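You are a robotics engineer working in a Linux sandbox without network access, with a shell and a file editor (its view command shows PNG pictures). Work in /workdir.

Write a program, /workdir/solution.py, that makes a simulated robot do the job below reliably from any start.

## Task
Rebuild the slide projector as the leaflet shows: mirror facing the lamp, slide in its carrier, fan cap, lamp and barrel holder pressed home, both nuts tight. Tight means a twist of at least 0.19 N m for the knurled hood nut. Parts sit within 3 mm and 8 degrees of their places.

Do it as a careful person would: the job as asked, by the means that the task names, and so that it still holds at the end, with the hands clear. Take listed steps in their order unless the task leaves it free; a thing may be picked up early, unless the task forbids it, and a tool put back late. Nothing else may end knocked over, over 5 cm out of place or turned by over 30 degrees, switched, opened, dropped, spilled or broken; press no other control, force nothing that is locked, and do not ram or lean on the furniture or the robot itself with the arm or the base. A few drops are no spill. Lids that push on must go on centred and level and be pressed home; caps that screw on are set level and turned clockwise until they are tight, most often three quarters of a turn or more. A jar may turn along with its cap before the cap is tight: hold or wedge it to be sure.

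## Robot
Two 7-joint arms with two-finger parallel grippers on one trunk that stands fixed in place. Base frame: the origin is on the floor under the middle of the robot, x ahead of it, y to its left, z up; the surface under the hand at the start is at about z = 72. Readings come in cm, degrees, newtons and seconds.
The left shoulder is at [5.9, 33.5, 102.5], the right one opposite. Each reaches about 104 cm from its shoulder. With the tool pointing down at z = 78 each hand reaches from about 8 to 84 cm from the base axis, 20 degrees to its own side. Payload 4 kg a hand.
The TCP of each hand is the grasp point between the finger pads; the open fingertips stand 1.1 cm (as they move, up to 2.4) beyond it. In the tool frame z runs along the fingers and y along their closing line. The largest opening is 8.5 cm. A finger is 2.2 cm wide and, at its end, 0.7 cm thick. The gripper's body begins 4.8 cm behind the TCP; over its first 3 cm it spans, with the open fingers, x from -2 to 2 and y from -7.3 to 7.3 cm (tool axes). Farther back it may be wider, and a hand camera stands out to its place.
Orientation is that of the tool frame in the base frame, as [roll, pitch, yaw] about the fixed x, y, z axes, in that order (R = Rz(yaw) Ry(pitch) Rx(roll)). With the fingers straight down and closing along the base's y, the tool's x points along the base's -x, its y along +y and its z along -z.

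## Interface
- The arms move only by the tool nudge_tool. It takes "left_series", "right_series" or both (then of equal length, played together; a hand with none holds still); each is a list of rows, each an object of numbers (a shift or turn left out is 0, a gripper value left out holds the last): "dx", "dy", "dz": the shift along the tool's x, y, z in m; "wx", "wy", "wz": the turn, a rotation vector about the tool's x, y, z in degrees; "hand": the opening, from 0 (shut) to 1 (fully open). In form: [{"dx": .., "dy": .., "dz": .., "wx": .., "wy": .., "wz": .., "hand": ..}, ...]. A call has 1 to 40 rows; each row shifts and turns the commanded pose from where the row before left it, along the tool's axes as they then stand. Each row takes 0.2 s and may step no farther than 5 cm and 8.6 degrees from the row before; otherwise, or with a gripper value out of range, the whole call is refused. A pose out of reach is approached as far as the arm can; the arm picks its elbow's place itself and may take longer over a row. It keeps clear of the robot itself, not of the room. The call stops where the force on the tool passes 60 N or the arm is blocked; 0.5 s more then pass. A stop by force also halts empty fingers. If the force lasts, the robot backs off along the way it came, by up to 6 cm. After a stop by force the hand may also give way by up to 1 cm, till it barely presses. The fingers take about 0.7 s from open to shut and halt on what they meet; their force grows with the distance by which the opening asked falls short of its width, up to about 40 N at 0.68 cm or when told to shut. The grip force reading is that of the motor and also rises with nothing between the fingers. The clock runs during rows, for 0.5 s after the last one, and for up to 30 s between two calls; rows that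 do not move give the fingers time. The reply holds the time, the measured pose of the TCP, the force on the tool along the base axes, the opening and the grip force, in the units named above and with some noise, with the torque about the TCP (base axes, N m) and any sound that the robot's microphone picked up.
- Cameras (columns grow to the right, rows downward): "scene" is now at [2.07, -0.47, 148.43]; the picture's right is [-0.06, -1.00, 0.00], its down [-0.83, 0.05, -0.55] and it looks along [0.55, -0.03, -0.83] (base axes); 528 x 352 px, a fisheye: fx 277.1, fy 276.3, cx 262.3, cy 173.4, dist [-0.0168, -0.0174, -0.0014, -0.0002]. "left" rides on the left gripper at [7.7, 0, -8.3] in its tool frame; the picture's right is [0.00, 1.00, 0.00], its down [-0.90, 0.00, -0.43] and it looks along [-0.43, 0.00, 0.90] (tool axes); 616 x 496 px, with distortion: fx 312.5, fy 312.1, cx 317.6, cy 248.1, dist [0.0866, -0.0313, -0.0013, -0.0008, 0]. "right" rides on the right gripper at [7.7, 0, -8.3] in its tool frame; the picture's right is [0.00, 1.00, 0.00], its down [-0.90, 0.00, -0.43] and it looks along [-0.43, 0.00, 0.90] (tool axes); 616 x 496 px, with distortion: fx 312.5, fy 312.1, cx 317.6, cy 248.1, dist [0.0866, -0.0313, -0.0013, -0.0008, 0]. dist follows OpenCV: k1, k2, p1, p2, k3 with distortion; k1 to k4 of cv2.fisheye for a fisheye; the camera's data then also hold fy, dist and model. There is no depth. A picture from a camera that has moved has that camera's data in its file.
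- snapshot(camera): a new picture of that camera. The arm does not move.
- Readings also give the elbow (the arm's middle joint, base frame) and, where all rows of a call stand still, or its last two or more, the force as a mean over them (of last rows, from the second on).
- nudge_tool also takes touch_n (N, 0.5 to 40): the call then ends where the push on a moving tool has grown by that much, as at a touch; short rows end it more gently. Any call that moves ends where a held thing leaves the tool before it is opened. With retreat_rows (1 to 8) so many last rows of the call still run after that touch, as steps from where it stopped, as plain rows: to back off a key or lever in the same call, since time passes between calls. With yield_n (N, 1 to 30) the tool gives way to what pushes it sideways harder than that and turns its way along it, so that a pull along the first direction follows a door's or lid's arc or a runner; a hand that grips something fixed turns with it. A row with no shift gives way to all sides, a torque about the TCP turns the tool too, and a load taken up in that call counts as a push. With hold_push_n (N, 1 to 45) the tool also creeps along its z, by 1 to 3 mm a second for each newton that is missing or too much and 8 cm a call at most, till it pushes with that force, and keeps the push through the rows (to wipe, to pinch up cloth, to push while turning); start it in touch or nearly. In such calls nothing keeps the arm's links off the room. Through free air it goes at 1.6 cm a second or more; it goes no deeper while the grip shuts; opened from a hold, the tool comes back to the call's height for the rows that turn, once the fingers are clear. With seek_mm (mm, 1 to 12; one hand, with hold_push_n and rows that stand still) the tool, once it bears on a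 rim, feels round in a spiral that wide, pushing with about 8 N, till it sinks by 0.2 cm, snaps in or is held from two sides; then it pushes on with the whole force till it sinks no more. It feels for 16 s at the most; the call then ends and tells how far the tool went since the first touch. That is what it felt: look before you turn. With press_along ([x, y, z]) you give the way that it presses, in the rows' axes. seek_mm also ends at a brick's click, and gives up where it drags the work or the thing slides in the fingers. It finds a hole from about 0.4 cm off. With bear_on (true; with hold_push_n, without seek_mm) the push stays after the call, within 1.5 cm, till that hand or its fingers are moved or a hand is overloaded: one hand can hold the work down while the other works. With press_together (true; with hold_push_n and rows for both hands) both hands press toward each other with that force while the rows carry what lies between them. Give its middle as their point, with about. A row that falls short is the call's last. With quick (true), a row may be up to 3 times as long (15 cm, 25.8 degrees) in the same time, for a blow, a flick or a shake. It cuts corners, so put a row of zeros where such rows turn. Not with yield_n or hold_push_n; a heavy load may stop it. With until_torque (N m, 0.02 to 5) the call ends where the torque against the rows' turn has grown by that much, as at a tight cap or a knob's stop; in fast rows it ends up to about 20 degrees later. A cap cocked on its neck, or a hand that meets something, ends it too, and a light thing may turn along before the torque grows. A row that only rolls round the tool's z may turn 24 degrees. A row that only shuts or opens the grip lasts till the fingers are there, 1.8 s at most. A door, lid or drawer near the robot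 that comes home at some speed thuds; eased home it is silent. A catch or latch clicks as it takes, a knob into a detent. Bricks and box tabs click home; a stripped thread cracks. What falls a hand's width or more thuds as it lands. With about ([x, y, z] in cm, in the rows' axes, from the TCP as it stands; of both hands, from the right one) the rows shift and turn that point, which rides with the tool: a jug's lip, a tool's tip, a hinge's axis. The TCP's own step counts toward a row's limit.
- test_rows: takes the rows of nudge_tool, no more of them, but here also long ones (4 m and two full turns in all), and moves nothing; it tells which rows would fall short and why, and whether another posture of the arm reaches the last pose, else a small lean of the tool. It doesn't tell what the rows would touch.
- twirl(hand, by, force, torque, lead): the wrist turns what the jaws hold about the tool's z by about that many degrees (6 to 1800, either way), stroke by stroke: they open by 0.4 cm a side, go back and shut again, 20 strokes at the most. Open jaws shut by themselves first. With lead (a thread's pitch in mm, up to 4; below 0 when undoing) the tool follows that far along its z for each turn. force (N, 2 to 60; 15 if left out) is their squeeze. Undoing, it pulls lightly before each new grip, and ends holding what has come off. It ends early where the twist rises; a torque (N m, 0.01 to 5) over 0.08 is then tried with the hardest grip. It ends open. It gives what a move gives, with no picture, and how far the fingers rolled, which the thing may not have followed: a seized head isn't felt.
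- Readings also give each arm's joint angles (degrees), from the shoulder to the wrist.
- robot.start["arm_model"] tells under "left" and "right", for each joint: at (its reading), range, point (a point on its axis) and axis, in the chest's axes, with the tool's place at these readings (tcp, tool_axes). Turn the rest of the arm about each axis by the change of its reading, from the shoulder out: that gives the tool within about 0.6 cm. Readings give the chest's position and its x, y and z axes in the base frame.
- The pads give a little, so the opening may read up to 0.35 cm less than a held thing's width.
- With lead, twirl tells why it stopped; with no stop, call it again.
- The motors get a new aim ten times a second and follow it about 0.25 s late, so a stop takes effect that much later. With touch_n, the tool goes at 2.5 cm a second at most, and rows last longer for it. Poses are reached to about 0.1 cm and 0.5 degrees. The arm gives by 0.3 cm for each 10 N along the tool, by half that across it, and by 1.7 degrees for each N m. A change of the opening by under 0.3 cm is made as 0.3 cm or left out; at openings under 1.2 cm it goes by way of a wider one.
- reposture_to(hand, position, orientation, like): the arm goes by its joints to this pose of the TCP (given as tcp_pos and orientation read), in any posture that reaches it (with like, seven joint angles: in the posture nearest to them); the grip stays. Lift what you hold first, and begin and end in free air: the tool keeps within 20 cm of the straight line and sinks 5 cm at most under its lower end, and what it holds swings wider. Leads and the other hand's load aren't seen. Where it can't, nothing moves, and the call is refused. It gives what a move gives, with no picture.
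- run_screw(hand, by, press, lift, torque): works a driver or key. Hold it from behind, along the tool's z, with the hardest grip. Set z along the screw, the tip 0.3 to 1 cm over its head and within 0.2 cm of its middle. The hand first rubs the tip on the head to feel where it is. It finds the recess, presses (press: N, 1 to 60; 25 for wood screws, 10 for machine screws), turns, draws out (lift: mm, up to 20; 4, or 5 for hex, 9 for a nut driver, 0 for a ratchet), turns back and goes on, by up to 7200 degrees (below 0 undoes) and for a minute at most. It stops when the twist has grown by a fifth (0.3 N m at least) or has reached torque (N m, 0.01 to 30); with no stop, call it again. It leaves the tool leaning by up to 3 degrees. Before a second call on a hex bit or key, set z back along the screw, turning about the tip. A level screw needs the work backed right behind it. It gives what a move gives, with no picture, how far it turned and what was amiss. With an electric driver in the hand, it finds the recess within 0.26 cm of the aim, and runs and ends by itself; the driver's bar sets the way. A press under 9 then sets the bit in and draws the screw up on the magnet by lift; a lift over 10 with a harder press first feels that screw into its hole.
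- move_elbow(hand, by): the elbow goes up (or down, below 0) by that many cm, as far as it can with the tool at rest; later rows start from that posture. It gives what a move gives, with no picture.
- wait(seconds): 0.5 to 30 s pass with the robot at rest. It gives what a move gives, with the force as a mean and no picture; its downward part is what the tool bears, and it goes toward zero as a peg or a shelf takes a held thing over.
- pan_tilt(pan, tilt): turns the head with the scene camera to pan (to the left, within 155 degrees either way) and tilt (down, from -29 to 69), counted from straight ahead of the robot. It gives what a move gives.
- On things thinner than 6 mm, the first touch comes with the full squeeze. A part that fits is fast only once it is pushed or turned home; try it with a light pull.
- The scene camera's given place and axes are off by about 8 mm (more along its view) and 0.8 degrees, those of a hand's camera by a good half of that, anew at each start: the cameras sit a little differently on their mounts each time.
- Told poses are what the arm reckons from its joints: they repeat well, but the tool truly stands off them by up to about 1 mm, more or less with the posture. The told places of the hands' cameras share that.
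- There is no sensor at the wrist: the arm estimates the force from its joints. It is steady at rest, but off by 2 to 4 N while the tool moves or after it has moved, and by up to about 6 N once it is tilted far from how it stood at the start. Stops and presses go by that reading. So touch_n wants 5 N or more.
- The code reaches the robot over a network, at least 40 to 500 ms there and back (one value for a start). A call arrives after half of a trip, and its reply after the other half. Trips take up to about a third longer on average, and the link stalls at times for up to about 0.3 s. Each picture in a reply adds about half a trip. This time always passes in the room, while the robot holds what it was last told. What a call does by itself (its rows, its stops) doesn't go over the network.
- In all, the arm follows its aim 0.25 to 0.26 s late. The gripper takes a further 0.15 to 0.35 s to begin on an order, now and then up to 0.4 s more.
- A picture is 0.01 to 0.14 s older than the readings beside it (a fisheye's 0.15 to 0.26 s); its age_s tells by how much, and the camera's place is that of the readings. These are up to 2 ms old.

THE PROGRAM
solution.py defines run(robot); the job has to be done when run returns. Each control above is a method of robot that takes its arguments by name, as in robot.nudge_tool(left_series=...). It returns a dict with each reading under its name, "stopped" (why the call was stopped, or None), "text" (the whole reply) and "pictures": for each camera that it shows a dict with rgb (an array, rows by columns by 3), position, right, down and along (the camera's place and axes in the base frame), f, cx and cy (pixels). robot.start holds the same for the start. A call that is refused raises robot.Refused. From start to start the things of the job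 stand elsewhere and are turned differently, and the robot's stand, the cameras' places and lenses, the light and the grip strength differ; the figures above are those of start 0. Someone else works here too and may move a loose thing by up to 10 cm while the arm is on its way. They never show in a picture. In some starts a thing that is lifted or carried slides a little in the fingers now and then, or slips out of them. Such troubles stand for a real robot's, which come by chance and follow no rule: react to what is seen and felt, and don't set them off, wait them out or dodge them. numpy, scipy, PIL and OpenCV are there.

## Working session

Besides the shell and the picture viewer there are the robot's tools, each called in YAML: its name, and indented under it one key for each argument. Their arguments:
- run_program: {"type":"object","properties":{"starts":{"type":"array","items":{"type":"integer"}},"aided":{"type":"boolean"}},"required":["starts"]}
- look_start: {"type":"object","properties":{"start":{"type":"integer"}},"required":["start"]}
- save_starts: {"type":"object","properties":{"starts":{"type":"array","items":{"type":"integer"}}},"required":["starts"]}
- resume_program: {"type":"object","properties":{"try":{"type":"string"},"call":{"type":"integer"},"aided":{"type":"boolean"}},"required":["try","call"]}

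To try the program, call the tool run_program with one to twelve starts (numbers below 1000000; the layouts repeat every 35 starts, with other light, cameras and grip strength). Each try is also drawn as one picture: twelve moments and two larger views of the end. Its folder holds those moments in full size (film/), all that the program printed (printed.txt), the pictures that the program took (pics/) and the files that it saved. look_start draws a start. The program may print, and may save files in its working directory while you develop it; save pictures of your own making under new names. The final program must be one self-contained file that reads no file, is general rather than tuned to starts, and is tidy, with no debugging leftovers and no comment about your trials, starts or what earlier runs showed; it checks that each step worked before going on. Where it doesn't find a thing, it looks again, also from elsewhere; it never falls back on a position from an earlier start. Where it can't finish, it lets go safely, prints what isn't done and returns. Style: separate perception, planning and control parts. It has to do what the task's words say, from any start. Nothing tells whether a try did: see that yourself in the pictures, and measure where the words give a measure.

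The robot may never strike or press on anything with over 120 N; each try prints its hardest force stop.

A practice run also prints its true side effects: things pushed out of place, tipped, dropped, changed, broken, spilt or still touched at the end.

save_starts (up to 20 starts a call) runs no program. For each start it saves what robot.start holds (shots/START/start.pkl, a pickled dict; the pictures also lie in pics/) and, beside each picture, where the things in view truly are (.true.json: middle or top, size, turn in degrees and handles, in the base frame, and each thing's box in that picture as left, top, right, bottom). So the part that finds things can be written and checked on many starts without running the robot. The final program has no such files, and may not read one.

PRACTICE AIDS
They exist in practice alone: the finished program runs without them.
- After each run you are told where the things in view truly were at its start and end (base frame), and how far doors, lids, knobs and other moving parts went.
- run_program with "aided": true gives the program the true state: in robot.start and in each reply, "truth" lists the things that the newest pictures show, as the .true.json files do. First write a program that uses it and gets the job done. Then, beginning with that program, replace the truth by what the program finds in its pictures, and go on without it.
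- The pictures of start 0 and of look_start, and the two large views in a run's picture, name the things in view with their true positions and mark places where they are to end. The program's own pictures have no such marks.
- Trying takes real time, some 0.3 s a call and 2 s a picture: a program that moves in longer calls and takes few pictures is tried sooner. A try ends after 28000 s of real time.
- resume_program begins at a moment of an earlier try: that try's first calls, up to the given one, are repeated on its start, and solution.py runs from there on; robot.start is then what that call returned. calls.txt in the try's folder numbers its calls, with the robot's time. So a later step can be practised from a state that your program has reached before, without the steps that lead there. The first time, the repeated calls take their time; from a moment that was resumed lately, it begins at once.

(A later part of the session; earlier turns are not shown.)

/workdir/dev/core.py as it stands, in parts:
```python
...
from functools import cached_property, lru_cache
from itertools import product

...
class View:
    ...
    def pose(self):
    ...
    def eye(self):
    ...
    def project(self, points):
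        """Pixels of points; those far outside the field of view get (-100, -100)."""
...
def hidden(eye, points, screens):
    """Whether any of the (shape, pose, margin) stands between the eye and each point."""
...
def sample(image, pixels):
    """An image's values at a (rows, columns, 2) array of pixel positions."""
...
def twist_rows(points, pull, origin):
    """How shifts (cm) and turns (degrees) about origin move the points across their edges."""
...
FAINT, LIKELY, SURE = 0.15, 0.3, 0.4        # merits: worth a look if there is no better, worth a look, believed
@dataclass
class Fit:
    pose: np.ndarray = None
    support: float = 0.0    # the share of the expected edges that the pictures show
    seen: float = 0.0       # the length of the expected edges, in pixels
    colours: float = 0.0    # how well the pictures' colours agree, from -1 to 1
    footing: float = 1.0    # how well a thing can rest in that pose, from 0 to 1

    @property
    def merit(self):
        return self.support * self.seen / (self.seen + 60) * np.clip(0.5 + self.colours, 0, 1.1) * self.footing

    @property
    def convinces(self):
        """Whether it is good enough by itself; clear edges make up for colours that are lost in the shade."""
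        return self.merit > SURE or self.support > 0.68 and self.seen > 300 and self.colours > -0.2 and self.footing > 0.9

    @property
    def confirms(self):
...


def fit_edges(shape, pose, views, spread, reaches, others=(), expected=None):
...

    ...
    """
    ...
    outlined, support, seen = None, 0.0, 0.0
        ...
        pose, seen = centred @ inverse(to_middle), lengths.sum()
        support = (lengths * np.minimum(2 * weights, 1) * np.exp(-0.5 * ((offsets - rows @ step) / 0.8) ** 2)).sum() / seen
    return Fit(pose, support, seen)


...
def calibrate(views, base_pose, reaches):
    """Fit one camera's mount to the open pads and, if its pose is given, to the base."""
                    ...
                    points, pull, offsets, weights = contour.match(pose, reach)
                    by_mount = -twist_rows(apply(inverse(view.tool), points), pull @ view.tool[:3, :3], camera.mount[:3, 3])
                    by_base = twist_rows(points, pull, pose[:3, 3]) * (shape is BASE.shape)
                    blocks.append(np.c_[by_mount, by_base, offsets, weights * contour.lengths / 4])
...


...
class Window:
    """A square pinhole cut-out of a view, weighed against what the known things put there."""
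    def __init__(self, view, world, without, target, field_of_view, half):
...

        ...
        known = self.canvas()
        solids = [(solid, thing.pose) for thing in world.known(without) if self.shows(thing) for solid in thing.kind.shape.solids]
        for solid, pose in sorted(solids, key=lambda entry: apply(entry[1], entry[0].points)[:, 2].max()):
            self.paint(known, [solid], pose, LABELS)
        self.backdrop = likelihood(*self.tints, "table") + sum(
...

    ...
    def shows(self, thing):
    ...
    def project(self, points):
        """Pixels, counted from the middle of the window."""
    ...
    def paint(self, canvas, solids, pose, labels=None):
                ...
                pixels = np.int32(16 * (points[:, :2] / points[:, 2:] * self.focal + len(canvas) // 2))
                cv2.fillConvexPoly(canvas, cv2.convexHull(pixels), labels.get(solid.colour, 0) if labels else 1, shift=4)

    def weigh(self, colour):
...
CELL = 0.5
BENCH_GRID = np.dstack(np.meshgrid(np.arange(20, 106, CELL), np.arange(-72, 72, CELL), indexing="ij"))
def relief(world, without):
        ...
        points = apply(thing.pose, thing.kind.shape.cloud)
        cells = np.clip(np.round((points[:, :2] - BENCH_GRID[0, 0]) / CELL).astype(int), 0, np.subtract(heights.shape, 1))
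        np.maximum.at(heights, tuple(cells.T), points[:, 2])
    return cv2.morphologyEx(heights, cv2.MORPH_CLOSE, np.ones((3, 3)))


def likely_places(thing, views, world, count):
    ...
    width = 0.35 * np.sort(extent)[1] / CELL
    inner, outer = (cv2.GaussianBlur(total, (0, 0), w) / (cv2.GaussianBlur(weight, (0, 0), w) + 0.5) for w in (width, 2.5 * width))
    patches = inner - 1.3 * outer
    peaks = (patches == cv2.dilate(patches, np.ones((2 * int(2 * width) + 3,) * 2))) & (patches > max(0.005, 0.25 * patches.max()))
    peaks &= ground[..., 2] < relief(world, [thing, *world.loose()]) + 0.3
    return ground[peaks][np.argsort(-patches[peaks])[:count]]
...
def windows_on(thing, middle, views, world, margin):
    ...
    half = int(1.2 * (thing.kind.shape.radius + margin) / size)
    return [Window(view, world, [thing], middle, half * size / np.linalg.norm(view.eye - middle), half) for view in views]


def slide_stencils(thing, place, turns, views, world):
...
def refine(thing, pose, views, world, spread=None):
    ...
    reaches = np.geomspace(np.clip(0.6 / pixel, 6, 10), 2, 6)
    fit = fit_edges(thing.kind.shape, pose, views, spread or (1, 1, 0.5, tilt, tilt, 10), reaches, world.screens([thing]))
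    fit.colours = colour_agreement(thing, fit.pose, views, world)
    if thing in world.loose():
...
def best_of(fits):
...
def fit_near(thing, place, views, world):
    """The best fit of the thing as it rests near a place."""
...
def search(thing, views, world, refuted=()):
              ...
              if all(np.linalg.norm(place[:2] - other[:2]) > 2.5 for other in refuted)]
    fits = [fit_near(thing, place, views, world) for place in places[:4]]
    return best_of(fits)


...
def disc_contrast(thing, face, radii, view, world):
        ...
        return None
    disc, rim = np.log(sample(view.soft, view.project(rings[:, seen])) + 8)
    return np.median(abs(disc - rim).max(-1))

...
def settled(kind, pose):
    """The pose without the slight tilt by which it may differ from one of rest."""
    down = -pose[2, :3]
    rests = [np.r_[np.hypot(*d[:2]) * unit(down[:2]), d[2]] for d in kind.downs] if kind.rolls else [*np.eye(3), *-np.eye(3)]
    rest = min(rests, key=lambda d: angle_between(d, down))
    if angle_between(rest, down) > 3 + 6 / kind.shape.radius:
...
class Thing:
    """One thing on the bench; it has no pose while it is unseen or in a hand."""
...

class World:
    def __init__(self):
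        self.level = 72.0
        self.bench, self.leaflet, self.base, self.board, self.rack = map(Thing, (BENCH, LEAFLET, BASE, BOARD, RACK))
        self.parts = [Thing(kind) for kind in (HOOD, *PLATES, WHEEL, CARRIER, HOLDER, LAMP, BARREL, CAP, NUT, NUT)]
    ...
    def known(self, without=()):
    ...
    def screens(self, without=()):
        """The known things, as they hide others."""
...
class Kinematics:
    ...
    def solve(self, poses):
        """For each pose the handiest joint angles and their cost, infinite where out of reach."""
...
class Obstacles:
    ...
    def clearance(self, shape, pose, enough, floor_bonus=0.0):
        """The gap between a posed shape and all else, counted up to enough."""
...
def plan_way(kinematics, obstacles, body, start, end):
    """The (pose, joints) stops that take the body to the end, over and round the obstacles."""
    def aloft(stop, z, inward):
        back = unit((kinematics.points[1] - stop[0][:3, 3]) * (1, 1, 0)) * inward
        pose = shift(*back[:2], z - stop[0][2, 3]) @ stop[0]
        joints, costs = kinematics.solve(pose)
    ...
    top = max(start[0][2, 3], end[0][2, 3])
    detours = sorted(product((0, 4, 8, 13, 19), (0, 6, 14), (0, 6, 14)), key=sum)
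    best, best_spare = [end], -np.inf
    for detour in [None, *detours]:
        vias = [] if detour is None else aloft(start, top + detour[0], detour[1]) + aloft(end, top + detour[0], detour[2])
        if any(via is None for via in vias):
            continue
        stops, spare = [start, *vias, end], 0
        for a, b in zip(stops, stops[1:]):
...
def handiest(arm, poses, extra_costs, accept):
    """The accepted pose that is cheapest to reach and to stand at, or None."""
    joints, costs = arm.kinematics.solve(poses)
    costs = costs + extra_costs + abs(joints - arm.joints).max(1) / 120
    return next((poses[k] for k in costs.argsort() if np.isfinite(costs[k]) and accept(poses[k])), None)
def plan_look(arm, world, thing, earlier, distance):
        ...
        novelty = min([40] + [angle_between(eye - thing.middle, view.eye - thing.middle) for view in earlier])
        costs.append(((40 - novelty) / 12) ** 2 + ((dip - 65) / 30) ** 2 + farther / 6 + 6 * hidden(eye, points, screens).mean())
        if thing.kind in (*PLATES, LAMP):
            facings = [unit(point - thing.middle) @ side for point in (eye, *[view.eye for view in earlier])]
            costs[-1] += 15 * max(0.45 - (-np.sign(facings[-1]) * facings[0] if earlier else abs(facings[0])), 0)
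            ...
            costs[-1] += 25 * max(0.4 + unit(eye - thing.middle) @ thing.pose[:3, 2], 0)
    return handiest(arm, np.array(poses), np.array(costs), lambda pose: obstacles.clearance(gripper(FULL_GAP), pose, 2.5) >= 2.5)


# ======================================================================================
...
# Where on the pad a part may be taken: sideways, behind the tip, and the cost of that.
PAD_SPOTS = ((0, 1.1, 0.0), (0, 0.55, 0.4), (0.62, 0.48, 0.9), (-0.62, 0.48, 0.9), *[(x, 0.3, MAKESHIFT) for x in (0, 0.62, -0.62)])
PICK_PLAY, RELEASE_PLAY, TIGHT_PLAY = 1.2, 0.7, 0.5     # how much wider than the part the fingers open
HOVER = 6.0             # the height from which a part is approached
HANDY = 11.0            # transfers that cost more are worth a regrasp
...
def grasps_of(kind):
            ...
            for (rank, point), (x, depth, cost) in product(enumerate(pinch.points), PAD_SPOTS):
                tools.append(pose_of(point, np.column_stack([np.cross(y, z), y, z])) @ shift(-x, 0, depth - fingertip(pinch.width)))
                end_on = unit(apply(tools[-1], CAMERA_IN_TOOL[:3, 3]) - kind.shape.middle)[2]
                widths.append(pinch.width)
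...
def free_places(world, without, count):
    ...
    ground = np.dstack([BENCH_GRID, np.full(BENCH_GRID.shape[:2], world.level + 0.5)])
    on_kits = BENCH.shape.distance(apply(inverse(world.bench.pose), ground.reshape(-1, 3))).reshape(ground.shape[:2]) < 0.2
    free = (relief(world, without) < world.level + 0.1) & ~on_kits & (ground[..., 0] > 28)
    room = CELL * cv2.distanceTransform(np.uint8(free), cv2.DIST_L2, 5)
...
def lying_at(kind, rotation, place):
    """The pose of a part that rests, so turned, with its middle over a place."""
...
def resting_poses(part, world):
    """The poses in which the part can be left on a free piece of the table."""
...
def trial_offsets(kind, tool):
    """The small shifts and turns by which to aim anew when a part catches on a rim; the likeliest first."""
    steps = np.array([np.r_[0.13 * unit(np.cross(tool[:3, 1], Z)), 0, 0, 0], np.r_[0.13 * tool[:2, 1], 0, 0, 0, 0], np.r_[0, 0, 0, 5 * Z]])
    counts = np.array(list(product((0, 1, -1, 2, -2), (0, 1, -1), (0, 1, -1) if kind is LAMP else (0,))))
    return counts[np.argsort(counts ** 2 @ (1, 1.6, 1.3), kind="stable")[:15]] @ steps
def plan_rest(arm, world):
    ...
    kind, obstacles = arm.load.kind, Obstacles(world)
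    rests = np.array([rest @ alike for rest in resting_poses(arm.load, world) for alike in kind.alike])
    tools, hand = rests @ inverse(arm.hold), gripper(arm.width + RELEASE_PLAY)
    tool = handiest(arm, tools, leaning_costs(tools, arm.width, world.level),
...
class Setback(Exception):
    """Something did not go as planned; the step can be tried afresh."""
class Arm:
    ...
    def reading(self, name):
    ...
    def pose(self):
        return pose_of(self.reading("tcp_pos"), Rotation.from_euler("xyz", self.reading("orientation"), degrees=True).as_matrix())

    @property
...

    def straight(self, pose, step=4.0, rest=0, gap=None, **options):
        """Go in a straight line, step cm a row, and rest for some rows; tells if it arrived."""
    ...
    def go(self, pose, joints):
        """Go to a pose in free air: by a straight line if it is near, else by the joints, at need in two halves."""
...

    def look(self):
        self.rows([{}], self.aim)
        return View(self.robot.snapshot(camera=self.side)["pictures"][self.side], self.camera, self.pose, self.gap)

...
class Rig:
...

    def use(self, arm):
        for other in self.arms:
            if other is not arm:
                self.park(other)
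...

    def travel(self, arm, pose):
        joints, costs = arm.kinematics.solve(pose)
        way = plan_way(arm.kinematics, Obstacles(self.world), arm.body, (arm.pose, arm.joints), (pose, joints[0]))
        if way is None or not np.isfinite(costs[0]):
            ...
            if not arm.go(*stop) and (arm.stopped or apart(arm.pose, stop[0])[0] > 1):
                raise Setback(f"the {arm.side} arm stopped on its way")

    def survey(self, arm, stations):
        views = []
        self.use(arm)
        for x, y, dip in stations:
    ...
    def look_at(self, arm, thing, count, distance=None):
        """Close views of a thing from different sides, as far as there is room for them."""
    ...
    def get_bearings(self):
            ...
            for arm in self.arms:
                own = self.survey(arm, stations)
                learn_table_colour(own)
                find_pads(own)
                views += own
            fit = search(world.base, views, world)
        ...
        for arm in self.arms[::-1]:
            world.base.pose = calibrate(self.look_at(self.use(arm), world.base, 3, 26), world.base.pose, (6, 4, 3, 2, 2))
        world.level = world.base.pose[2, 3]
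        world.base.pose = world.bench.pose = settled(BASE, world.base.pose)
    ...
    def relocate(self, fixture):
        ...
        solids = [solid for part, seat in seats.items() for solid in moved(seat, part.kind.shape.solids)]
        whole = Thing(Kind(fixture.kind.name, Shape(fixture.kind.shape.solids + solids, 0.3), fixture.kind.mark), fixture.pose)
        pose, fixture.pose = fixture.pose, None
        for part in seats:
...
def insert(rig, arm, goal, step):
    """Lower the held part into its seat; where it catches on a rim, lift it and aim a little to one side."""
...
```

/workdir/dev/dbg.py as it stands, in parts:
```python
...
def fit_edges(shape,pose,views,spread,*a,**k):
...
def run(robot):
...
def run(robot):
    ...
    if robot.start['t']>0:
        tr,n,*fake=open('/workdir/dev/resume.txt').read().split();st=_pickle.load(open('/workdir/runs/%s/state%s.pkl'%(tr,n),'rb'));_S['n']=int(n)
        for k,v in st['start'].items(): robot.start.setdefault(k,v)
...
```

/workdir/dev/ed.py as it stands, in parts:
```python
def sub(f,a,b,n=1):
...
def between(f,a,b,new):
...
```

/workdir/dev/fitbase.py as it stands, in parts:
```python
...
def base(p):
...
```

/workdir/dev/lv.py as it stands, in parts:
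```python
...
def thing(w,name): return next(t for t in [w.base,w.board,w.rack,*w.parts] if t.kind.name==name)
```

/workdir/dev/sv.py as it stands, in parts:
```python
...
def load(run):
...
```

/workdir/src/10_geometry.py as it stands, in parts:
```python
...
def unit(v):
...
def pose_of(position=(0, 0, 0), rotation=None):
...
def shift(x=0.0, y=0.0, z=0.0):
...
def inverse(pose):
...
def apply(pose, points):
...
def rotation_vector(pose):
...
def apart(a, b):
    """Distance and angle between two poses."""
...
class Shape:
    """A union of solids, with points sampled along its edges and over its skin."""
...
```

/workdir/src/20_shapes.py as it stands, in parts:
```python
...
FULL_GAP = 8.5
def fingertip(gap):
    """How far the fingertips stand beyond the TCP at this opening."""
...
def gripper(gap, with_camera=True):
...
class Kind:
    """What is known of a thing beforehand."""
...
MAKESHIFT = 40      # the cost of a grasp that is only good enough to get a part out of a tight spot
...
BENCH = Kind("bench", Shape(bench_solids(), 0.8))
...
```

```bash
cd /workdir && cat src/80_hands.py src/90_job.py
```

```text
# ======================================================================================
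# Control: picking, seating, pressing and screwing
# ======================================================================================

TOUCH, STUCK = 7, 14        # the forces at which a descent and a lift end
EASE = 14                   # the push that eases a part into its guides
SNAP, HOME = 25, 33         # the pushes that take a part home, in the fingers and then under the fingertips
TIGHT, SAFE = 0.28, 0.45    # the twists (N m) to which a nut is run down and then made sure of


def come_down(arm, pose, gently):
    """Sink to a pose, slowly for the last cm that are given; tells if nothing was in the way."""
    if arm.pose[2, 3] > pose[2, 3] + gently + 0.3:
        arm.straight(raised(pose, gently), step=1.5, touch_n=12)
        if arm.stopped:
            return False
    arm.straight(pose, step=0.25, touch_n=TOUCH)
    return not arm.stopped


def rise(arm, height):
    arm.straight(raised(arm.aim, height), step=1.5)


def push_down(arm, force):
    arm.rows([{}] * 12, None, hold_push_n=force, press_along=(-arm.pose[2, :3]).tolist())


def check_grip(arm):
    if not arm.holding:
        raise Setback(f"the {arm.load.kind.name} is not in the fingers")


def grasp(rig, part, transfer):
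    """Come down over the part, after a last look, and shut the fingers on it."""
    arm, world, tool_in_part = rig.use(transfer.arm), rig.world, inverse(transfer.hold)
    rig.travel(arm, raised(transfer.start @ tool_in_part, HOVER))
    fit = refine(part, transfer.start, [arm.look()], world, (0.3, 0.3, 0.08, 1, 1, 3))
    if fit.support < 0.4 or apart(fit.pose, transfer.start)[0] > 0.6:
        raise Setback(f"the {part.kind.name} is no longer where it was")
    tool = settled(part.kind, fit.pose) @ tool_in_part
    arm.set_gap(transfer.width + transfer.play)
    if not come_down(arm, tool, 1.2) and arm.pose[2, 3] > tool[2, 3] + 0.25:
        raise Setback(f"the fingers met something above the {part.kind.name}")
    arm.set_gap(0)
    arm.load, arm.hold, arm.width = part, transfer.hold, transfer.width
    part.pose, part.carrier, part.fast = None, None, False
    check_grip(arm)


def lift(arm, world):
    """Raise the held part clear of its place; one that is stuck is left there."""
    start, name = arm.aim, arm.load.kind.name
    arm.straight(raised(start, headroom(arm, world, start)), step=1.5, touch_n=STUCK)
    if arm.stopped and arm.holding and arm.pose[2, 3] < start[2, 3] + 2:
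        come_down(arm, start, 2)
        let_go(arm)
        raise Setback(f"the {name} is stuck")
    watch_load(arm, world)


def headroom(arm, world, tool):
    """How far above this pose the hand and its load are well clear of everything."""
    obstacles, body = Obstacles(world), arm.body
    return next((h for h in np.arange(4, 14, 0.5) if obstacles.clearance(body, raised(tool, h), 2.5) >= 2.5), 14)


def watch_load(arm, world):
    """Look at the held part and note how it sits in the fingers now."""
    view = arm.look()
    check_grip(arm)
    fit = fit_in_hand(arm.load, arm.hold, view, world)
    if fit.support > 0.35:
        arm.hold = fit.pose
    return view


def sight_base(arm, world, views):
    """Fit the base in the views of the very arm that is about to work on it."""
    for view in views:
        view.load = [(arm.load.kind.shape, view.tool @ arm.hold, 0.05)]
    if not follow(world.base, views, world, 0.08):
        raise Setback("the base is no longer where it was")


def let_go(arm):
    part, arm.load = arm.load, None
    part.pose = arm.pose @ arm.hold
    arm.set_gap(max(arm.width + RELEASE_PLAY, arm.gap))
    rise(arm, HOVER)


def set_down(rig, arm, goal):
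    """Put the held part on the table."""
    rig.travel(arm, raised(goal @ inverse(arm.hold), 4))
    watch_load(arm, rig.world)
    come_down(arm, raised(goal @ inverse(arm.hold), -0.3), 1.1)
    let_go(arm)


def put_aside(rig, part, transfer):
    grasp(rig, part, transfer)
    lift(transfer.arm, rig.world)
    set_down(rig, transfer.arm, transfer.goal)


def make_room(rig, part):
    """Put aside a loose part that crowds this one or, failing that, the part itself."""
    for thing in (*rig.world.neighbours(part, 2.5), part):
        if thing is not part:
            rig.locate(thing)
        transfer = plan_aside(rig.arms, rig.world, thing, cramped=thing is part)
        if transfer is not None:
            return put_aside(rig, thing, transfer)
    raise Setback(f"there is no way to take hold of the {part.kind.name}")


def insert(rig, arm, goal, step):
    """Lower the held part into its seat; where it catches on a rim, lift it and aim a little to one side."""
    world, part = rig.world, arm.load
    seat = inverse(world.base.pose) @ goal

    def seated_tool(offset=np.zeros(6)):
        return offset_by(world.base.pose @ seat, offset) @ inverse(arm.hold)

    def is_in(tool, slack):
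        miss = arm.pose[:3, 3] - tool[:3, 3]
        return miss[2] < slack and np.linalg.norm(miss[:2]) < 0.4

    rig.travel(arm, raised(seated_tool(), max(headroom(arm, world, seated_tool()), step.depth + 4)))
    views = [watch_load(arm, world)]
    sight_base(arm, world, views)
    if not arm.straight(raised(seated_tool(), step.depth + 1.2), step=1.5, touch_n=12) and arm.stopped:
        raise Setback(f"the {part.kind.name} met something above its seat")
    sight_base(arm, world, views + [watch_load(arm, world)])
    offsets, trial = trial_offsets(part.kind, arm.pose), 0
    for _ in offsets:
        tool = seated_tool(offsets[trial])
        arm.straight(raised(tool, step.depth + 0.6))
        come_down(arm, raised(tool, -0.3), step.depth + 1)
        if step.finish is not None or not is_in(tool, 0.3):
            push_down(arm, EASE)
        if is_in(tool, step.slack):
            if step.finish == "press":
                arm.straight(raised(arm.aim, tool[2, 3] - 0.4 - arm.aim[2, 3]), step=0.1, touch_n=SNAP)
            return
        rise(arm, tool[2, 3] + step.depth + 0.8 - arm.aim[2, 3])
        hold = arm.hold
        watch_load(arm, world)
        trial = 0 if apart(hold, arm.hold)[0] > 0.2 else trial + 1
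    raise Setback(f"the {part.kind.name} does not go in")


def tighten(arm):
    """Run the held nut down and then turn it a little farther; tells whether it came tight."""
    for _ in range(4):
        arm.call("twirl", None, hand=arm.side, by=1080, force=15, torque=TIGHT, lead=1.0)
        if arm.stopped:
            break
    if not any(sign in (arm.stopped or "") for sign in ("twist", "too hard")):
        return False
    arm.call("twirl", None, hand=arm.side, by=60, force=15, torque=SAFE, lead=1.0)
    return True


def clear_hand(rig, arm):
    """After a setback, put a held part aside, or note where a lost one may lie, and lift the hand."""
    world, part = rig.world, arm.load
    world.balked.append(arm.pose)
    if part is not None and not arm.holding:
        pose = arm.pose @ arm.hold
        part.pose, arm.load = lying_at(part.kind, pose, np.r_[apply(pose, part.kind.shape.middle)[:2], world.level]), None
        arm.set_gap(arm.width + RELEASE_PLAY)
    rise(arm, headroom(arm, world, arm.aim))
    if arm.load is not None:
        try:
            set_down(rig, arm, plan_rest(arm, world))
        except Setback:
            if arm.holding:
                come_down(arm, raised(arm.aim, world.level - apply(arm.aim, arm.body.corners)[:, 2].min()), 3)
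            let_go(arm)


def press_home(rig, part, goal):
    """Press on the part's top with the shut fingertips; tells whether that top then is where it belongs."""
    arm, world = rig.arm_for(part.middle), rig.world
    top = apply(goal, (0, 0, part.kind.shape.corners[:, 2].max()))
    obstacles = Obstacles(world, [part])
    poses = np.array([shift(*top) @ turn(Z, yaw) @ turn(X, 180) @ shift(z=-fingertip(0)) for yaw in range(0, 360, 15)])
    tool = handiest(arm, poses, 0, lambda pose: obstacles.clearance(gripper(0), pose, 0.2) >= 0.2)
    if tool is None:
        raise Setback(f"there is no room to press on the {part.kind.name}")
    arm.set_gap(0)
    rig.travel(arm, raised(tool, 4))
    if not come_down(arm, raised(tool, -0.6), 1.8):
        push_down(arm, HOME)
    proud = arm.pose[2, 3] - tool[2, 3]
    rise(arm, HOVER + 2)
    return abs(proud) < 0.22


# ======================================================================================
# The job
# ======================================================================================

@dataclass(frozen=True, eq=False)
class Step:
    kind: Kind
    seat: np.ndarray        # the part's pose in the frame of the base
    depth: float            # how far above its seat it meets its guides
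    slack: float            # how far above its seat it may stop before it is let go
    finish: str = None      # "press" or "screw"


STEPS = (Step(WHEEL, shift(FAN_X, 0, 4.2), 3.3, 0.9),
         Step(CAP, shift(FAN_X, 0, 6.7), 0.8, 0.45, "press"),
         Step(LAMP, shift(LAMP_X, 0, 4.31), 1.0, 0.65, "press"),
         Step(MIRROR, shift(MIRROR_X, 0, OPTICAL_AXIS), 2.0, 0.9),
         Step(BRASS_LENS, shift(BRASS_X, 0, OPTICAL_AXIS), 2.0, 0.9),
         Step(GREEN_FILTER, shift(GREEN_X, 0, OPTICAL_AXIS), 2.0, 0.9),
         Step(STEEL_LENS, shift(STEEL_X, 0, OPTICAL_AXIS), 2.0, 0.9),
         Step(HOOD, shift(-4.28, 0, DECK), 7.6, 0.45),
         Step(NUT, shift(POST_X, POST_Y, 10.85), 1.0, 0.88, "screw"),
         Step(NUT, shift(POST_X, -POST_Y, 10.85), 1.0, 0.88, "screw"),
         Step(CARRIER, shift(CARRIER_X, 0, DECK), 2.2, 0.9),
         Step(SLIDE, shift(CARRIER_X, 0, OPTICAL_AXIS), 3.8, 0.9),
         Step(BARREL, shift(8.62, 0, OPTICAL_AXIS) @ turn(Y, 90), 1.3, 0.25),
         Step(HOLDER, shift(CRADLE_X, 0, 4.99), 1.2, 0.75, "press"))
MOST_MOVES, MOST_SETBACKS = 22, 10      # for one step


def misfit(part, goal):
    """The shift and the angle by which a part is off its goal."""
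    if part.kind.folds > 2:
        angle = angle_between(part.pose[:3, 2], goal[:3, 2])
    else:
        angle = min(apart(part.pose @ alike, goal)[1] for alike in part.kind.alike)
    return part.middle - apply(goal, part.kind.shape.middle), angle


def make_fast(rig, arm, part, goal, step):
    """Let go of a part that is in its seat, having screwed it tight first or pressing it home afterwards."""
    part.carrier = rig.world.base
    if step.finish == "screw":
        part.fast = tighten(arm)
    if arm is not None:
        arm.straight(arm.pose)
        let_go(arm)
    part.pose = goal
    if step.finish == "press":
        part.fast = press_home(rig, part, goal)


def advance(rig, part, step):
    """Look at the part and do the next thing it needs; tells whether it needs nothing more."""
    world = rig.world
    if world.base.doubted:
        rig.relocate(world.base)
    rig.locate(part)
    goal = world.base.pose @ step.seat
    offset, angle = misfit(part, goal)
    in_line = np.linalg.norm(offset[:2]) < (0.6 if part.fast else 0.3)
    if in_line and abs(offset[2]) < 0.3 and angle < (12 if part.fast else 7) and (part.fast or step.finish is None):
        part.pose, part.carrier = goal, world.base
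        return True
    begun = step.finish is not None and in_line and offset[2] < step.slack + 0.1 and angle < 12
    if begun and step.finish == "press":
        make_fast(rig, None, part, goal, step)
        return False
    if begun:
        part.pose = raised(goal, offset[2])
    transfer, final = plan_transfer(rig.arms, world, part, goal, step.finish == "screw")
    if transfer is None:
        make_room(rig, part)
    elif not final:
        put_aside(rig, part, transfer)
    else:
        grasp(rig, part, transfer)
        if not begun:
            lift(transfer.arm, world)
            insert(rig, transfer.arm, transfer.goal, step)
        make_fast(rig, transfer.arm, part, transfer.goal, step)
    return False


def persist(rig, attempt):
    """Repeat the attempt, clearing the hands after each setback, till it tells that it is done."""
    setbacks = 0
    for _ in range(MOST_MOVES):
        try:
            if attempt():
                return True
        except Setback as setback:
            print(f"Setback: {setback}.")
            for arm in rig.arms:
                if not arm.parked:
                    clear_hand(rig, arm)
            setbacks += 1
            if setbacks == MOST_SETBACKS:
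                break
    return False


def run(robot):
    rig, steps = Rig(robot), list(STEPS)
    parts = list(rig.world.parts)
    try:
        going = persist(rig, rig.get_bearings)
        while going and steps:
            part = next(part for part in parts if part.kind is steps[0].kind)
            going = persist(rig, lambda: advance(rig, part, steps[0]))
            if going:
                parts.remove(part)
                steps.pop(0)
        for arm in rig.arms:
            rig.park(arm)
    except Setback as setback:
        print(f"Stopped: {setback}.")
    print("Not done: " + ", ".join(step.kind.name for step in steps) + "." if steps else "The projector is rebuilt.")
```

```bash
cd /workdir && cat > dev/e5.py <<'EOF'
import sys,re; sys.path.insert(0,'/workdir/dev')
from ed import *
for f in ('src/10_geometry.py','src/20_shapes.py'):
    s=open(f).read(); open(f,'w').write(re.sub(r'\bspot\(', 'disc(', s))
sub('00','from itertools import product','from itertools import product')
# 30
sub('30','''class Fit:
    pose''','''class Fit:
    """A thing's pose and how well the pictures bear it out."""
    pose''')
sub('30','''        return self.merit > SURE or self.support > 0.68 and self.seen > 300 and self.colours > -0.2 and self.footing > 0.9
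''','''        clear_edges = self.support > 0.68 and self.seen > 300
        return self.merit > SURE or clear_edges and self.colours > -0.2 and self.footing > 0.9
''')
sub('30','''        support = (lengths * np.minimum(2 * weights, 1) * np.exp(-0.5 * ((offsets - rows @ step) / 0.8) ** 2)).sum() / seen
''','''        agreement = np.minimum(2 * weights, 1) * np.exp(-0.5 * ((offsets - rows @ step) / 0.8) ** 2)
        support = (lengths * agreement).sum() / seen
''')
sub('30','''                    by_mount = -twist_rows(apply(inverse(view.tool), points), pull @ view.tool[:3, :3], camera.mount[:3, 3])
''','''                    in_tool = apply(inverse(view.tool), points)
                    by_mount = -twist_rows(in_tool, pull @ view.tool[:3, :3], camera.mount[:3, 3])
''')
# 35
sub('35','''        solids = [(solid, thing.pose) for thing in world.known(without) if self.shows(thing) for solid in thing.kind.shape.solids]
''','''        solids = [(solid, thing.pose) for thing in world.known(without) if self.shows(thing)
                  for solid in thing.kind.shape.solids]
''')
sub('35','''                cv2.fillConvexPoly(canvas, cv2.convexHull(pixels), labels.get(solid.colour, 0) if labels else 1, shift=4)
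''','''                label = labels.get(solid.colour, 0) if labels else 1
                cv2.fillConvexPoly(canvas, cv2.convexHull(pixels), label, shift=4)
''')
# 40
sub('40','''        cells = np.clip(np.round((points[:, :2] - BENCH_GRID[0, 0]) / CELL).astype(int), 0, np.subtract(heights.shape, 1))
        np.maximum.at(heights, tuple(cells.T), points[:, 2])
''','''        cells = np.round((points[:, :2] - BENCH_GRID[0, 0]) / CELL).astype(int)
        np.maximum.at(heights, tuple(np.clip(cells, 0, np.subtract(heights.shape, 1)).T), points[:, 2])
''')
sub('40','''    inner, outer = (cv2.GaussianBlur(total, (0, 0), w) / (cv2.GaussianBlur(weight, (0, 0), w) + 0.5) for w in (width, 2.5 * width))
''','''    inner, outer = (cv2.GaussianBlur(total, (0, 0), blur) / (cv2.GaussianBlur(weight, (0, 0), blur) + 0.5)
                    for blur in (width, 2.5 * width))
''')
sub('40','''    peaks = (patches == cv2.dilate(patches, np.ones((2 * int(2 * width) + 3,) * 2))) & (patches > max(0.005, 0.25 * patches.max()))
''','''    peaks = patches == cv2.dilate(patches, np.ones((2 * int(2 * width) + 3,) * 2))
    peaks &= patches > max(0.005, 0.25 * patches.max())
''')
sub('40','''    return [Window(view, world, [thing], middle, half * size / np.linalg.norm(view.eye - middle), half) for view in views]
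''','''    return [Window(view, world, [thing], middle, half * size / np.linalg.norm(view.eye - middle), half)
            for view in views]
''')
sub('40','''    fit = fit_edges(thing.kind.shape, pose, views, spread or (1, 1, 0.5, tilt, tilt, 10), reaches, world.screens([thing]))
''','''    spread = spread or (1, 1, 0.5, tilt, tilt, 10)
    fit = fit_edges(thing.kind.shape, pose, views, spread, reaches, world.screens([thing]))
''')
sub('40','''    down = -pose[2, :3]
    rests = [np.r_[np.hypot(*d[:2]) * unit(down[:2]), d[2]] for d in kind.downs] if kind.rolls else [*np.eye(3), *-np.eye(3)]
''','''    down, rests = -pose[2, :3], [*np.eye(3), *-np.eye(3)]
    if kind.rolls:
        rests = [np.r_[np.hypot(*d[:2]) * unit(down[:2]), d[2]] for d in kind.downs]
''')
sub('40','''    fits = [fit_near(thing, place, views, world) for place in places[:4]]
    return best_of(fits)
''','''    return best_of(fit_near(thing, place, views, world) for place in places[:4])
''')
sub('40','''    disc, rim = np.log(sample(view.soft, view.project(rings[:, seen])) + 8)
    return np.median(abs(disc - rim).max(-1))''','''    inner, rim = np.log(sample(view.soft, view.project(rings[:, seen])) + 8)
    return np.median(abs(inner - rim).max(-1))''')
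# 45
sub('45','''class World:
''','''class World:
    """The table's height and all the things on it."""

''')
# 55
sub('55','''    def aloft(stop, z, inward):
''','''    def aloft(stop, z, inward):
        """A stop at that height and nearer the shoulder, as a list: empty if needless, None if out of reach."""
''')
sub('55','''    for detour in [None, *detours]:
        vias = [] if detour is None else aloft(start, top + detour[0], detour[1]) + aloft(end, top + detour[0], detour[2])
        if any(via is None for via in vias):
            continue
''','''    for vias in chain([[]], detours):
        if any(via is None for via in vias):
            continue
''')
sub('55','''    detours = sorted(product((0, 4, 8, 13, 19), (0, 6, 14), (0, 6, 14)), key=sum)
''','''    detours = (aloft(start, top + up, first) + aloft(end, top + up, second)
               for up, first, second in sorted(product((0, 4, 8, 13, 19), (0, 6, 14), (0, 6, 14)), key=sum))
''')
sub('00','from itertools import product','from itertools import chain, product')
sub('55','''    joints, costs = arm.kinematics.solve(poses)
    costs = costs + extra''','''    if not len(poses):
        return None
    joints, costs = arm.kinematics.solve(poses)
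    costs = costs + extra''')
sub('55','''        costs.append(((40 - novelty) / 12) ** 2 + ((dip - 65) / 30) ** 2 + farther / 6 + 6 * hidden(eye, points, screens).mean())
''','''        costs.append(((40 - novelty) / 12) ** 2 + ((dip - 65) / 30) ** 2 + farther / 6
                     + 6 * hidden(eye, points, screens).mean())
''')
sub('55','''    return handiest(arm, np.array(poses), np.array(costs), lambda pose: obstacles.clearance(gripper(FULL_GAP), pose, 2.5) >= 2.5)
''','''    return handiest(arm, np.array(poses), np.array(costs),
                    lambda pose: obstacles.clearance(gripper(FULL_GAP), pose, 2.5) >= 2.5)
''')
# 60
sub('60','''PAD_SPOTS = ((0, 1.1, 0.0), (0, 0.55, 0.4), (0.62, 0.48, 0.9), (-0.62, 0.48, 0.9), *[(x, 0.3, MAKESHIFT) for x in (0, 0.62, -0.62)])
''','''PAD_SPOTS = ((0, 1.1, 0.0), (0, 0.55, 0.4), (0.62, 0.48, 0.9), (-0.62, 0.48, 0.9),
             *[(x, 0.3, MAKESHIFT) for x in (0, 0.62, -0.62)])
''')
sub('60','''                tools.append(pose_of(point, np.column_stack([np.cross(y, z), y, z])) @ shift(-x, 0, depth - fingertip(pinch.width)))
''','''                pads = pose_of(point, np.column_stack([np.cross(y, z), y, z]))
                tools.append(pads @ shift(-x, 0, depth - fingertip(pinch.width)))
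''')
sub('60','''    on_kits = BENCH.shape.distance(apply(inverse(world.bench.pose), ground.reshape(-1, 3))).reshape(ground.shape[:2]) < 0.2
''','''    to_kits = BENCH.shape.distance(apply(inverse(world.bench.pose), ground.reshape(-1, 3)))
    on_kits = to_kits.reshape(ground.shape[:2]) < 0.2
''')
sub('60','''    steps = np.array([np.r_[0.13 * unit(np.cross(tool[:3, 1], Z)), 0, 0, 0], np.r_[0.13 * tool[:2, 1], 0, 0, 0, 0], np.r_[0, 0, 0, 5 * Z]])
''','''    along_pads, across_pads = unit(np.cross(tool[:3, 1], Z)), tool[:3, 1] * (1, 1, 0)
    steps = np.array([np.r_[0.13 * along_pads, 0, 0, 0], np.r_[0.13 * across_pads, 0, 0, 0], np.r_[0, 0, 0, 5 * Z]])
''')
sub('60','''    rests = np.array([rest @ alike for rest in resting_poses(arm.load, world) for alike in kind.alike])
''','''    rests = np.reshape([rest @ alike for rest in resting_poses(arm.load, world) for alike in kind.alike], (-1, 4, 4))
''')
# 70
sub('70','''        return pose_of(self.reading("tcp_pos"), Rotation.from_euler("xyz", self.reading("orientation"), degrees=True).as_matrix())
''','''        rotation = Rotation.from_euler("xyz", self.reading("orientation"), degrees=True)
        return pose_of(self.reading("tcp_pos"), rotation.as_matrix())
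''')
between('70','    def straight(','    def go(','''    def straight(self, pose, step=4.0, **options):
        """Go in a straight line, step cm a row; tells if it arrived."""
        distance, angle = apart(self.aim, pose)
        count = int(np.clip(np.ceil(max(distance / step, angle / 7)), 1, 40))
        poses = between(self.aim, pose, np.linspace(0, 1, count + 1))
        rows = []
        for before, after in zip(poses, poses[1:]):
            local = inverse(before) @ after
            values = np.r_[local[:3, 3] / 100, rotation_vector(local)].tolist()
            rows.append(dict(zip(("dx", "dy", "dz", "wx", "wy", "wz"), values)))
        return self.rows(rows, pose, **options)

''')
sub('70','''    def look(self):
''','''    def look(self):
        """A picture from this hand's camera, once the arm has come to rest."""
''')
# 75
sub('75','''    def use(self, arm):
''','''    def use(self, arm):
        """Park the other arm, so that this one has the bench to itself."""
''')
sub('75','''    def travel(self, arm, pose):
''','''    def travel(self, arm, pose):
        """Go to a pose by a way that keeps the hand and its load clear of everything."""
''')
sub('75','''                raise Setback(f"the {arm.side} arm stopped on its way")
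''','''                if arm.load is not None and not arm.holding:
                    raise Setback(f"the {arm.load.kind.name} slipped from the fingers")
                raise Setback(f"the {arm.side} arm stopped on its way")
''')
sub('75','''    def survey(self, arm, stations):
''','''    def survey(self, arm, stations):
        """Views of the bench from above, on this arm's side."""
''')
sub('75','''                own = self.survey(arm, stations)
''','''                own = self.survey(arm, stations)
                if not own:
                    raise Setback(f"the {arm.side} arm cannot look over the bench")
''')
sub('75','''            world.base.pose = calibrate(self.look_at(self.use(arm), world.base, 3, 26), world.base.pose, (6, 4, 3, 2, 2))
''','''            close = self.look_at(self.use(arm), world.base, 3, 26)
            if not close:
                raise Setback(f"the {arm.side} arm has no room to look at the base")
            world.base.pose = calibrate(close, world.base.pose, (6, 4, 3, 2, 2))
''')
sub('75','''        whole = Thing(Kind(fixture.kind.name, Shape(fixture.kind.shape.solids + solids, 0.3), fixture.kind.mark), fixture.pose)
''','''        shape = Shape(fixture.kind.shape.solids + solids, 0.3)
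        whole = Thing(Kind(fixture.kind.name, shape, fixture.kind.mark), fixture.pose)
''')
# 80
sub('80','''        part.pose, arm.load = lying_at(part.kind, pose, np.r_[apply(pose, part.kind.shape.middle)[:2], world.level]), None
''','''        below = np.r_[apply(pose, part.kind.shape.middle)[:2], world.level]
        part.pose, arm.load = lying_at(part.kind, pose, below), None
''')
sub('90','''def run(robot):
''','''def run(robot):
    """Get the bearings, take the steps in their order and clear the hands."""
''')
EOF
python3 dev/e5.py && awk 'length>120{print FILENAME":"FNR": "$0}' src/*.py; grep -n "rest=\|gap=" src/*.py dev/dbg.py; cat dev/dbg.py; ls dev/resume.txt 2>/dev/null
```

```text
dev/dbg.py:22:    _pickle.dump(dict(pic={k:x for k,x in pic.items() if k!='rgb'},side=self.side,tool=self.pose,gap=self.gap,truth=o.get('truth'),mount=self.camera.mount,table=self.camera.table_rgb,load=self.load and self.load.kind.name,hold=self.hold,level=_S['w'].level,


# ---------------- dev only ----------------
import time as _time, pickle as _pickle, traceback as _tb
np.set_printoptions(suppress=True,linewidth=200,precision=2)
_LOG=open('log.txt','w',buffering=1);_S={'n':0,'t':0,'truth':{},'v':0,'t0':_time.time()}
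def _log(*a): print('[%d %.0f]'%(_S['n'],_S['t']),*a,file=_LOG)
def _p6(T): return np.r_[T[:3,3],rotation_vector(T)].round(2)
_call=Arm.call
def _logged_call(self,control,aim,**k):
    before=self.pose;r=_call(self,control,aim,**k);_S['n']+=1;_S['t']=self.reply['t']
    opts={a:b for a,b in k.items() if a not in('left_series','right_series','position','orientation','like','hand','press_along')}
    rows=k.get(self.side+'_series',[])
    if rows!=[{}] or opts: _log('   ',self.side[0],control[:6],len(rows),opts or '','d',(self.pose-before)[:3,3].round(2),'miss',None if aim is None else offset_between(aim,self.pose).round(2),'F',self.reading('contact_force'),'gap',self.gap,(self.stopped or '').split(': ')[-1][:60],*['%s=%s'%(a,b) for a,b in self.reply.items() if a not in _S['keys'] and 'allow' not in a and 'stopped' not in a and ('mean' not in a or 'hold_push_n' in k) and (self.side in a or not a.startswith(('left','right')))])
    if control=='twirl': _log('      TEXT',[l for l in self.reply['text'].split('\n') if not l.startswith(('left_','right_','chest','head','t:'))])
    return r
Arm.call=_logged_call
def _look(self):
    self.rows([{}],self.aim);o=self.robot.snapshot(camera=self.side);_S['n']+=1;pic=o['pictures'][self.side]
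    v=View(pic,self.camera,self.pose,self.gap);v.name=_S['n']
    cv2.imwrite('v%d.png'%v.name,pic['rgb'][...,::-1])
    _pickle.dump(dict(pic={k:x for k,x in pic.items() if k!='rgb'},side=self.side,tool=self.pose,gap=self.gap,truth=o.get('truth'),mount=self.camera.mount,table=self.camera.table_rgb,load=self.load and self.load.kind.name,hold=self.hold,level=_S['w'].level,
        world=[(t.kind.name,t.pose) for t in [_S['w'].bench]+_S['w'].known()]),open('v%d.pkl'%v.name,'wb'))
    _S['truth']=o.get('truth') or [];return v
Arm.look=_look
_NAMES={'projector base':'projector base','lens rack':'lens rack','fan wheel':'fan wheel','fan cap':'fan cap','lamp':'projector lamp','mirror':'lamp mirror','slide':'colour slide','hood':'lamp hood','hood nut':'knurled hood nut','parts board':'projector parts board'}
def _terr(kind,pose):
    c=apply(pose,kind.shape.middle);L=[np.array(t['centre'])-c for t in _S['truth'] if t['name']==_NAMES.get(kind.name,kind.name)]
    return 'true-fit %s'%min(L,key=np.linalg.norm).round(2) if L else ''
def _f(f): return 'sup %.2f seen %d col %.2f ft %.1f m %.2f'%(f.support,f.seen,f.colours,f.footing,f.merit)
def _wrap(name,after=None,before=None,owner=None):
    fn=getattr(owner,name) if owner else globals()[name]
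    def w(*a,**k):
        if before: before(*a,**k)
        r=fn(*a,**k)
        if after: after(r,*a,**k)
        return r
    setattr(owner,name,w) if owner else globals().__setitem__(name,w)
def _ln(T): return 'lean %.0f cam %+.1f hd %.0f'%(angle_between(T[:3,2],-Z),T[2,0],np.degrees(np.arctan2(T[1,0],T[0,0])))
_wrap('search',lambda f,th,V,*a,**k:_log(' search',th.kind.name,_f(f),None if f.pose is None else _p6(f.pose)))
_wrap('search_rack',lambda f,th,V,*a,**k:_log(' rack',th.kind.name,_f(f)))
_wrap('fit_in_hand',lambda f,p,h,v,w:_log('  hand v%d'%v.name,_f(f),offset_between(h,f.pose).round(2),_terr(p.kind,v.tool@f.pose)))
_wrap('disc_contrast',lambda r,th,f,*a:r is not None and _log(' contrast %.2f'%r,(inverse(th.pose)@f)[:3,2].round()))
_wrap('fit_leaning',lambda f,th,*a:_log('  leaning',th.kind.name,_f(f)))
_wrap('plan_aside',lambda r,arms,w,p,cramped:_log(' aside',p.kind.name,cramped,r and (r.arm.side,round(r.cost,1),r.width)))
_wrap('reverse',lambda *a:_log(' REVERSED'))
_wrap('plan_transfer',lambda r,arms,w,p,*a:_log(' plan',r[1],r[0] and (r[0].arm.side,round(r[0].cost,1),r[0].width,_ln(r[0].start@inverse(r[0].hold)),_ln(r[0].goal@inverse(r[0].hold)))))
_wrap('misfit',lambda r,p,g:_log(' located',p.kind.name,_p6(p.pose),'off goal',r[0].round(2),'%.1f'%r[1],_terr(p.kind,p.pose)))
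_wrap('advance',before=lambda rig,p,s:_log('==',p.kind.name,'real %.0f'%(_time.time()-_S['t0'])))
for _n in('grasp','insert','set_down','press_home','clear_hand','let_go'): _wrap(_n,before=lambda *a,_n=_n:_log(' -',_n))
_wrap('press_home',lambda r,*a:_log('  pressed',r))
_wrap('let_go',before=lambda arm,*a:_log('  part in base frame',_p6(inverse(_S['w'].base.pose)@arm.pose@arm.hold)))
_wrap('push_down',before=lambda arm,*a,**k:arm.load and _log('  part in base frame',_p6(inverse(_S['w'].base.pose)@arm.pose@arm.hold)))
_fe=fit_edges
def fit_edges(shape,pose,views,spread,*a,**k):
    f=_fe(shape,pose,views,spread,*a,**k)
    if __import__('sys')._getframe(1).f_code.co_name=='follow': _log('  base' if shape is BASE.shape else '  rack',_f(f),offset_between(pose,f.pose).round(2))
    return f
_rf=refine
def refine(th,pose,views,w,spread=None):
    import sys
    f=_rf(th,pose,views,w,spread)
    if sys._getframe(1).f_code.co_name in('grasp','measure'): _log('  refine',[v.name for v in views],_f(f),offset_between(pose,f.pose).round(2))
    return f
_wrap('fit_near',lambda f,th,pl,V,w:len(V)<3 and _log('  near',_f(f),None if f.pose is None else _p6(f.pose)))
_si=Setback.__init__
Setback.__init__=lambda s,*a:(_log('!! SETBACK',*a),_si(s,*a))[1]
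_wrap('__init__',lambda r,rig,robot:_S.update(w=rig.world,keys=set(robot.start)),owner=Rig)
_run=run
def run(robot):
    try: _run(robot)
    except Exception: _log(_tb.format_exc());print(_tb.format_exc()[-600:])
    _log('END real %.0f'%(_time.time()-_S['t0']))

import os as _os
def _save(rig,p,s):
    w=rig.world;T=[w.bench,w.leaflet,w.base,w.board,w.rack,*w.parts]
    _pickle.dump(dict(things=[(t.pose,T.index(t.carrier) if t.carrier else None) for t in T],fast=[t.fast for t in T],level=w.level,step=STEPS.index(s),start=_S['start'],
        arms=[(a.camera.mount,a.camera.table_rgb,a.parked) for a in rig.arms]),open('state%d.pkl'%_S['n'],'wb'))
_wrap('advance',before=_save)
_fp=advance
def advance(rig,p,s): return True if STEPS.index(s)<_S.get('skip',0) else _fp(rig,p,s)
_run2=run
def run(robot):
    global STEPS
    if robot.start['t']>0:
        tr,n,*fake=open('/workdir/dev/resume.txt').read().split();st=_pickle.load(open('/workdir/runs/%s/state%s.pkl'%(tr,n),'rb'));_S['n']=int(n)
        for k,v in st['start'].items(): robot.start.setdefault(k,v)
        def gb(rig):
            w=rig.world;T=[w.bench,w.leaflet,w.base,w.board,w.rack,*w.parts];w.level=st['level']
            for t,(p,c) in zip(T,st['things']): t.pose,t.carrier=p,None if c is None else T[c]
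            for a,x in zip(rig.arms,st['arms']): a.camera.mount,a.camera.table_rgb,a.parked=x
            for t,f in zip(T,st.get('fast',[])): t.fast=f
            for name in fake:
                t=getattr(w,name);w.move(t,offset_by(t.pose,np.array([3,-4,0,0,0,9.])))
            return True
        Rig.get_bearings=gb;_S['skip']=st['step']
    _S['start']={k:v for k,v in robot.start.items() if k in('arm_model','chest position','chest axes')}
    _run2(robot)
```

```bash
cd /workdir && dev/build.sh dev/dbg.py && python3 -c "
import sys; sys.path.insert(0,'dev'); import core; print('ok')" && sed -n 55,90p src/55_ways.py && cp -r src dev/src_029; cat dev/st.sh; cat dev/t13.py
```

```text
ok
    """The (pose, joints) stops that take the body to the end, over and round the obstacles."""
    def aloft(stop, z, inward):
        """A stop at that height and nearer the shoulder, as a list: empty if needless, None if out of reach."""
        back = unit((kinematics.points[1] - stop[0][:3, 3]) * (1, 1, 0)) * inward
        pose = shift(*back[:2], z - stop[0][2, 3]) @ stop[0]
        joints, costs = kinematics.solve(pose)
        if apart(pose, stop[0])[0] < 0.5:
            return []
        return [(pose, joints[0])] if np.isfinite(costs[0]) else [None]

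    wanted = 2.5
    at_ends = [obstacles.clearance(body, stop[0], wanted) - 0.15 for stop in (start, end)]
    top = max(start[0][2, 3], end[0][2, 3])
    detours = (aloft(start, top + up, first) + aloft(end, top + up, second)
               for up, first, second in sorted(product((0, 4, 8, 13, 19), (0, 6, 14), (0, 6, 14)), key=sum))
    best, best_spare = [end], -np.inf
    for vias in chain([[]], detours):
        if any(via is None for via in vias):
            continue
        stops, spare = [start, *vias, end], 0
        for a, b in zip(stops, stops[1:]):
            needed = wanted - 0.2
            if abs(b[1] - a[1]).max() <= SMALL_MOVE:
                needed = min(1.5, at_ends[0] if a is start else wanted, at_ends[1] if b is end else wanted)
            spare = min(spare, leg_clearance(kinematics, obstacles, body, a, b, wanted) - needed)
            if spare <= best_spare:
                break
        if spare > best_spare:
            best, best_spare = stops[1:], spare
        if spare >= 0:
            break
    return best if best_spare > -1 else None


def viewing_pose(target, distance, heading, dip):
    """The tool's pose for a look at the target along a heading, dipping below level."""
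#!/bin/bash
# st.sh prefix : setbacks and end of each run
for d in /workdir/runs/$1*; do echo "## $(basename $d) $(tail -n1 $d/log.txt | cut -c1-80)"; awk '/\] == /{s=$0;sub(/.*== /,"",s);sub(/ real.*/,"",s)} /SETBACK|Error|seek_mm/{l=$0; if(l~/seek_mm/) l=$1 " " $2 " seek"; print "   " s ": " substr(l,1,110)}' $d/log.txt | head -${2:-12}; done
import pickle,glob,numpy as np,re
np.set_printoptions(suppress=True,linewidth=200,precision=2)
for d in sorted(glob.glob('/workdir/runs/02[346]*')):
    fs=sorted(glob.glob(d+'/v*.pkl'),key=lambda f:int(re.search(r'v(\d+)',f.split('/')[-1])[1]))
    last={}
    for f in fs[-25:]:
        tr=pickle.load(open(f,'rb'))['truth'] or []
        b=[t for t in tr if t['name']=='projector base']
        if not b: continue
        b=b[0]
        for t in tr:
            if t['name'] in('knurled hood nut','lamp hood','lens barrel'):
                r=np.array(t['centre'])-b['centre']
                if abs(r[0])<6 and abs(r[1])<16: last[t['name'][-5:]+('+' if r[0]>1 else '')]=r[:2].round(1).tolist()
        k=[v for kk,v in b.items() if 'turn' in kk or 'yaw' in kk]
    print(d[-11:],k,sorted(last.items()))
```

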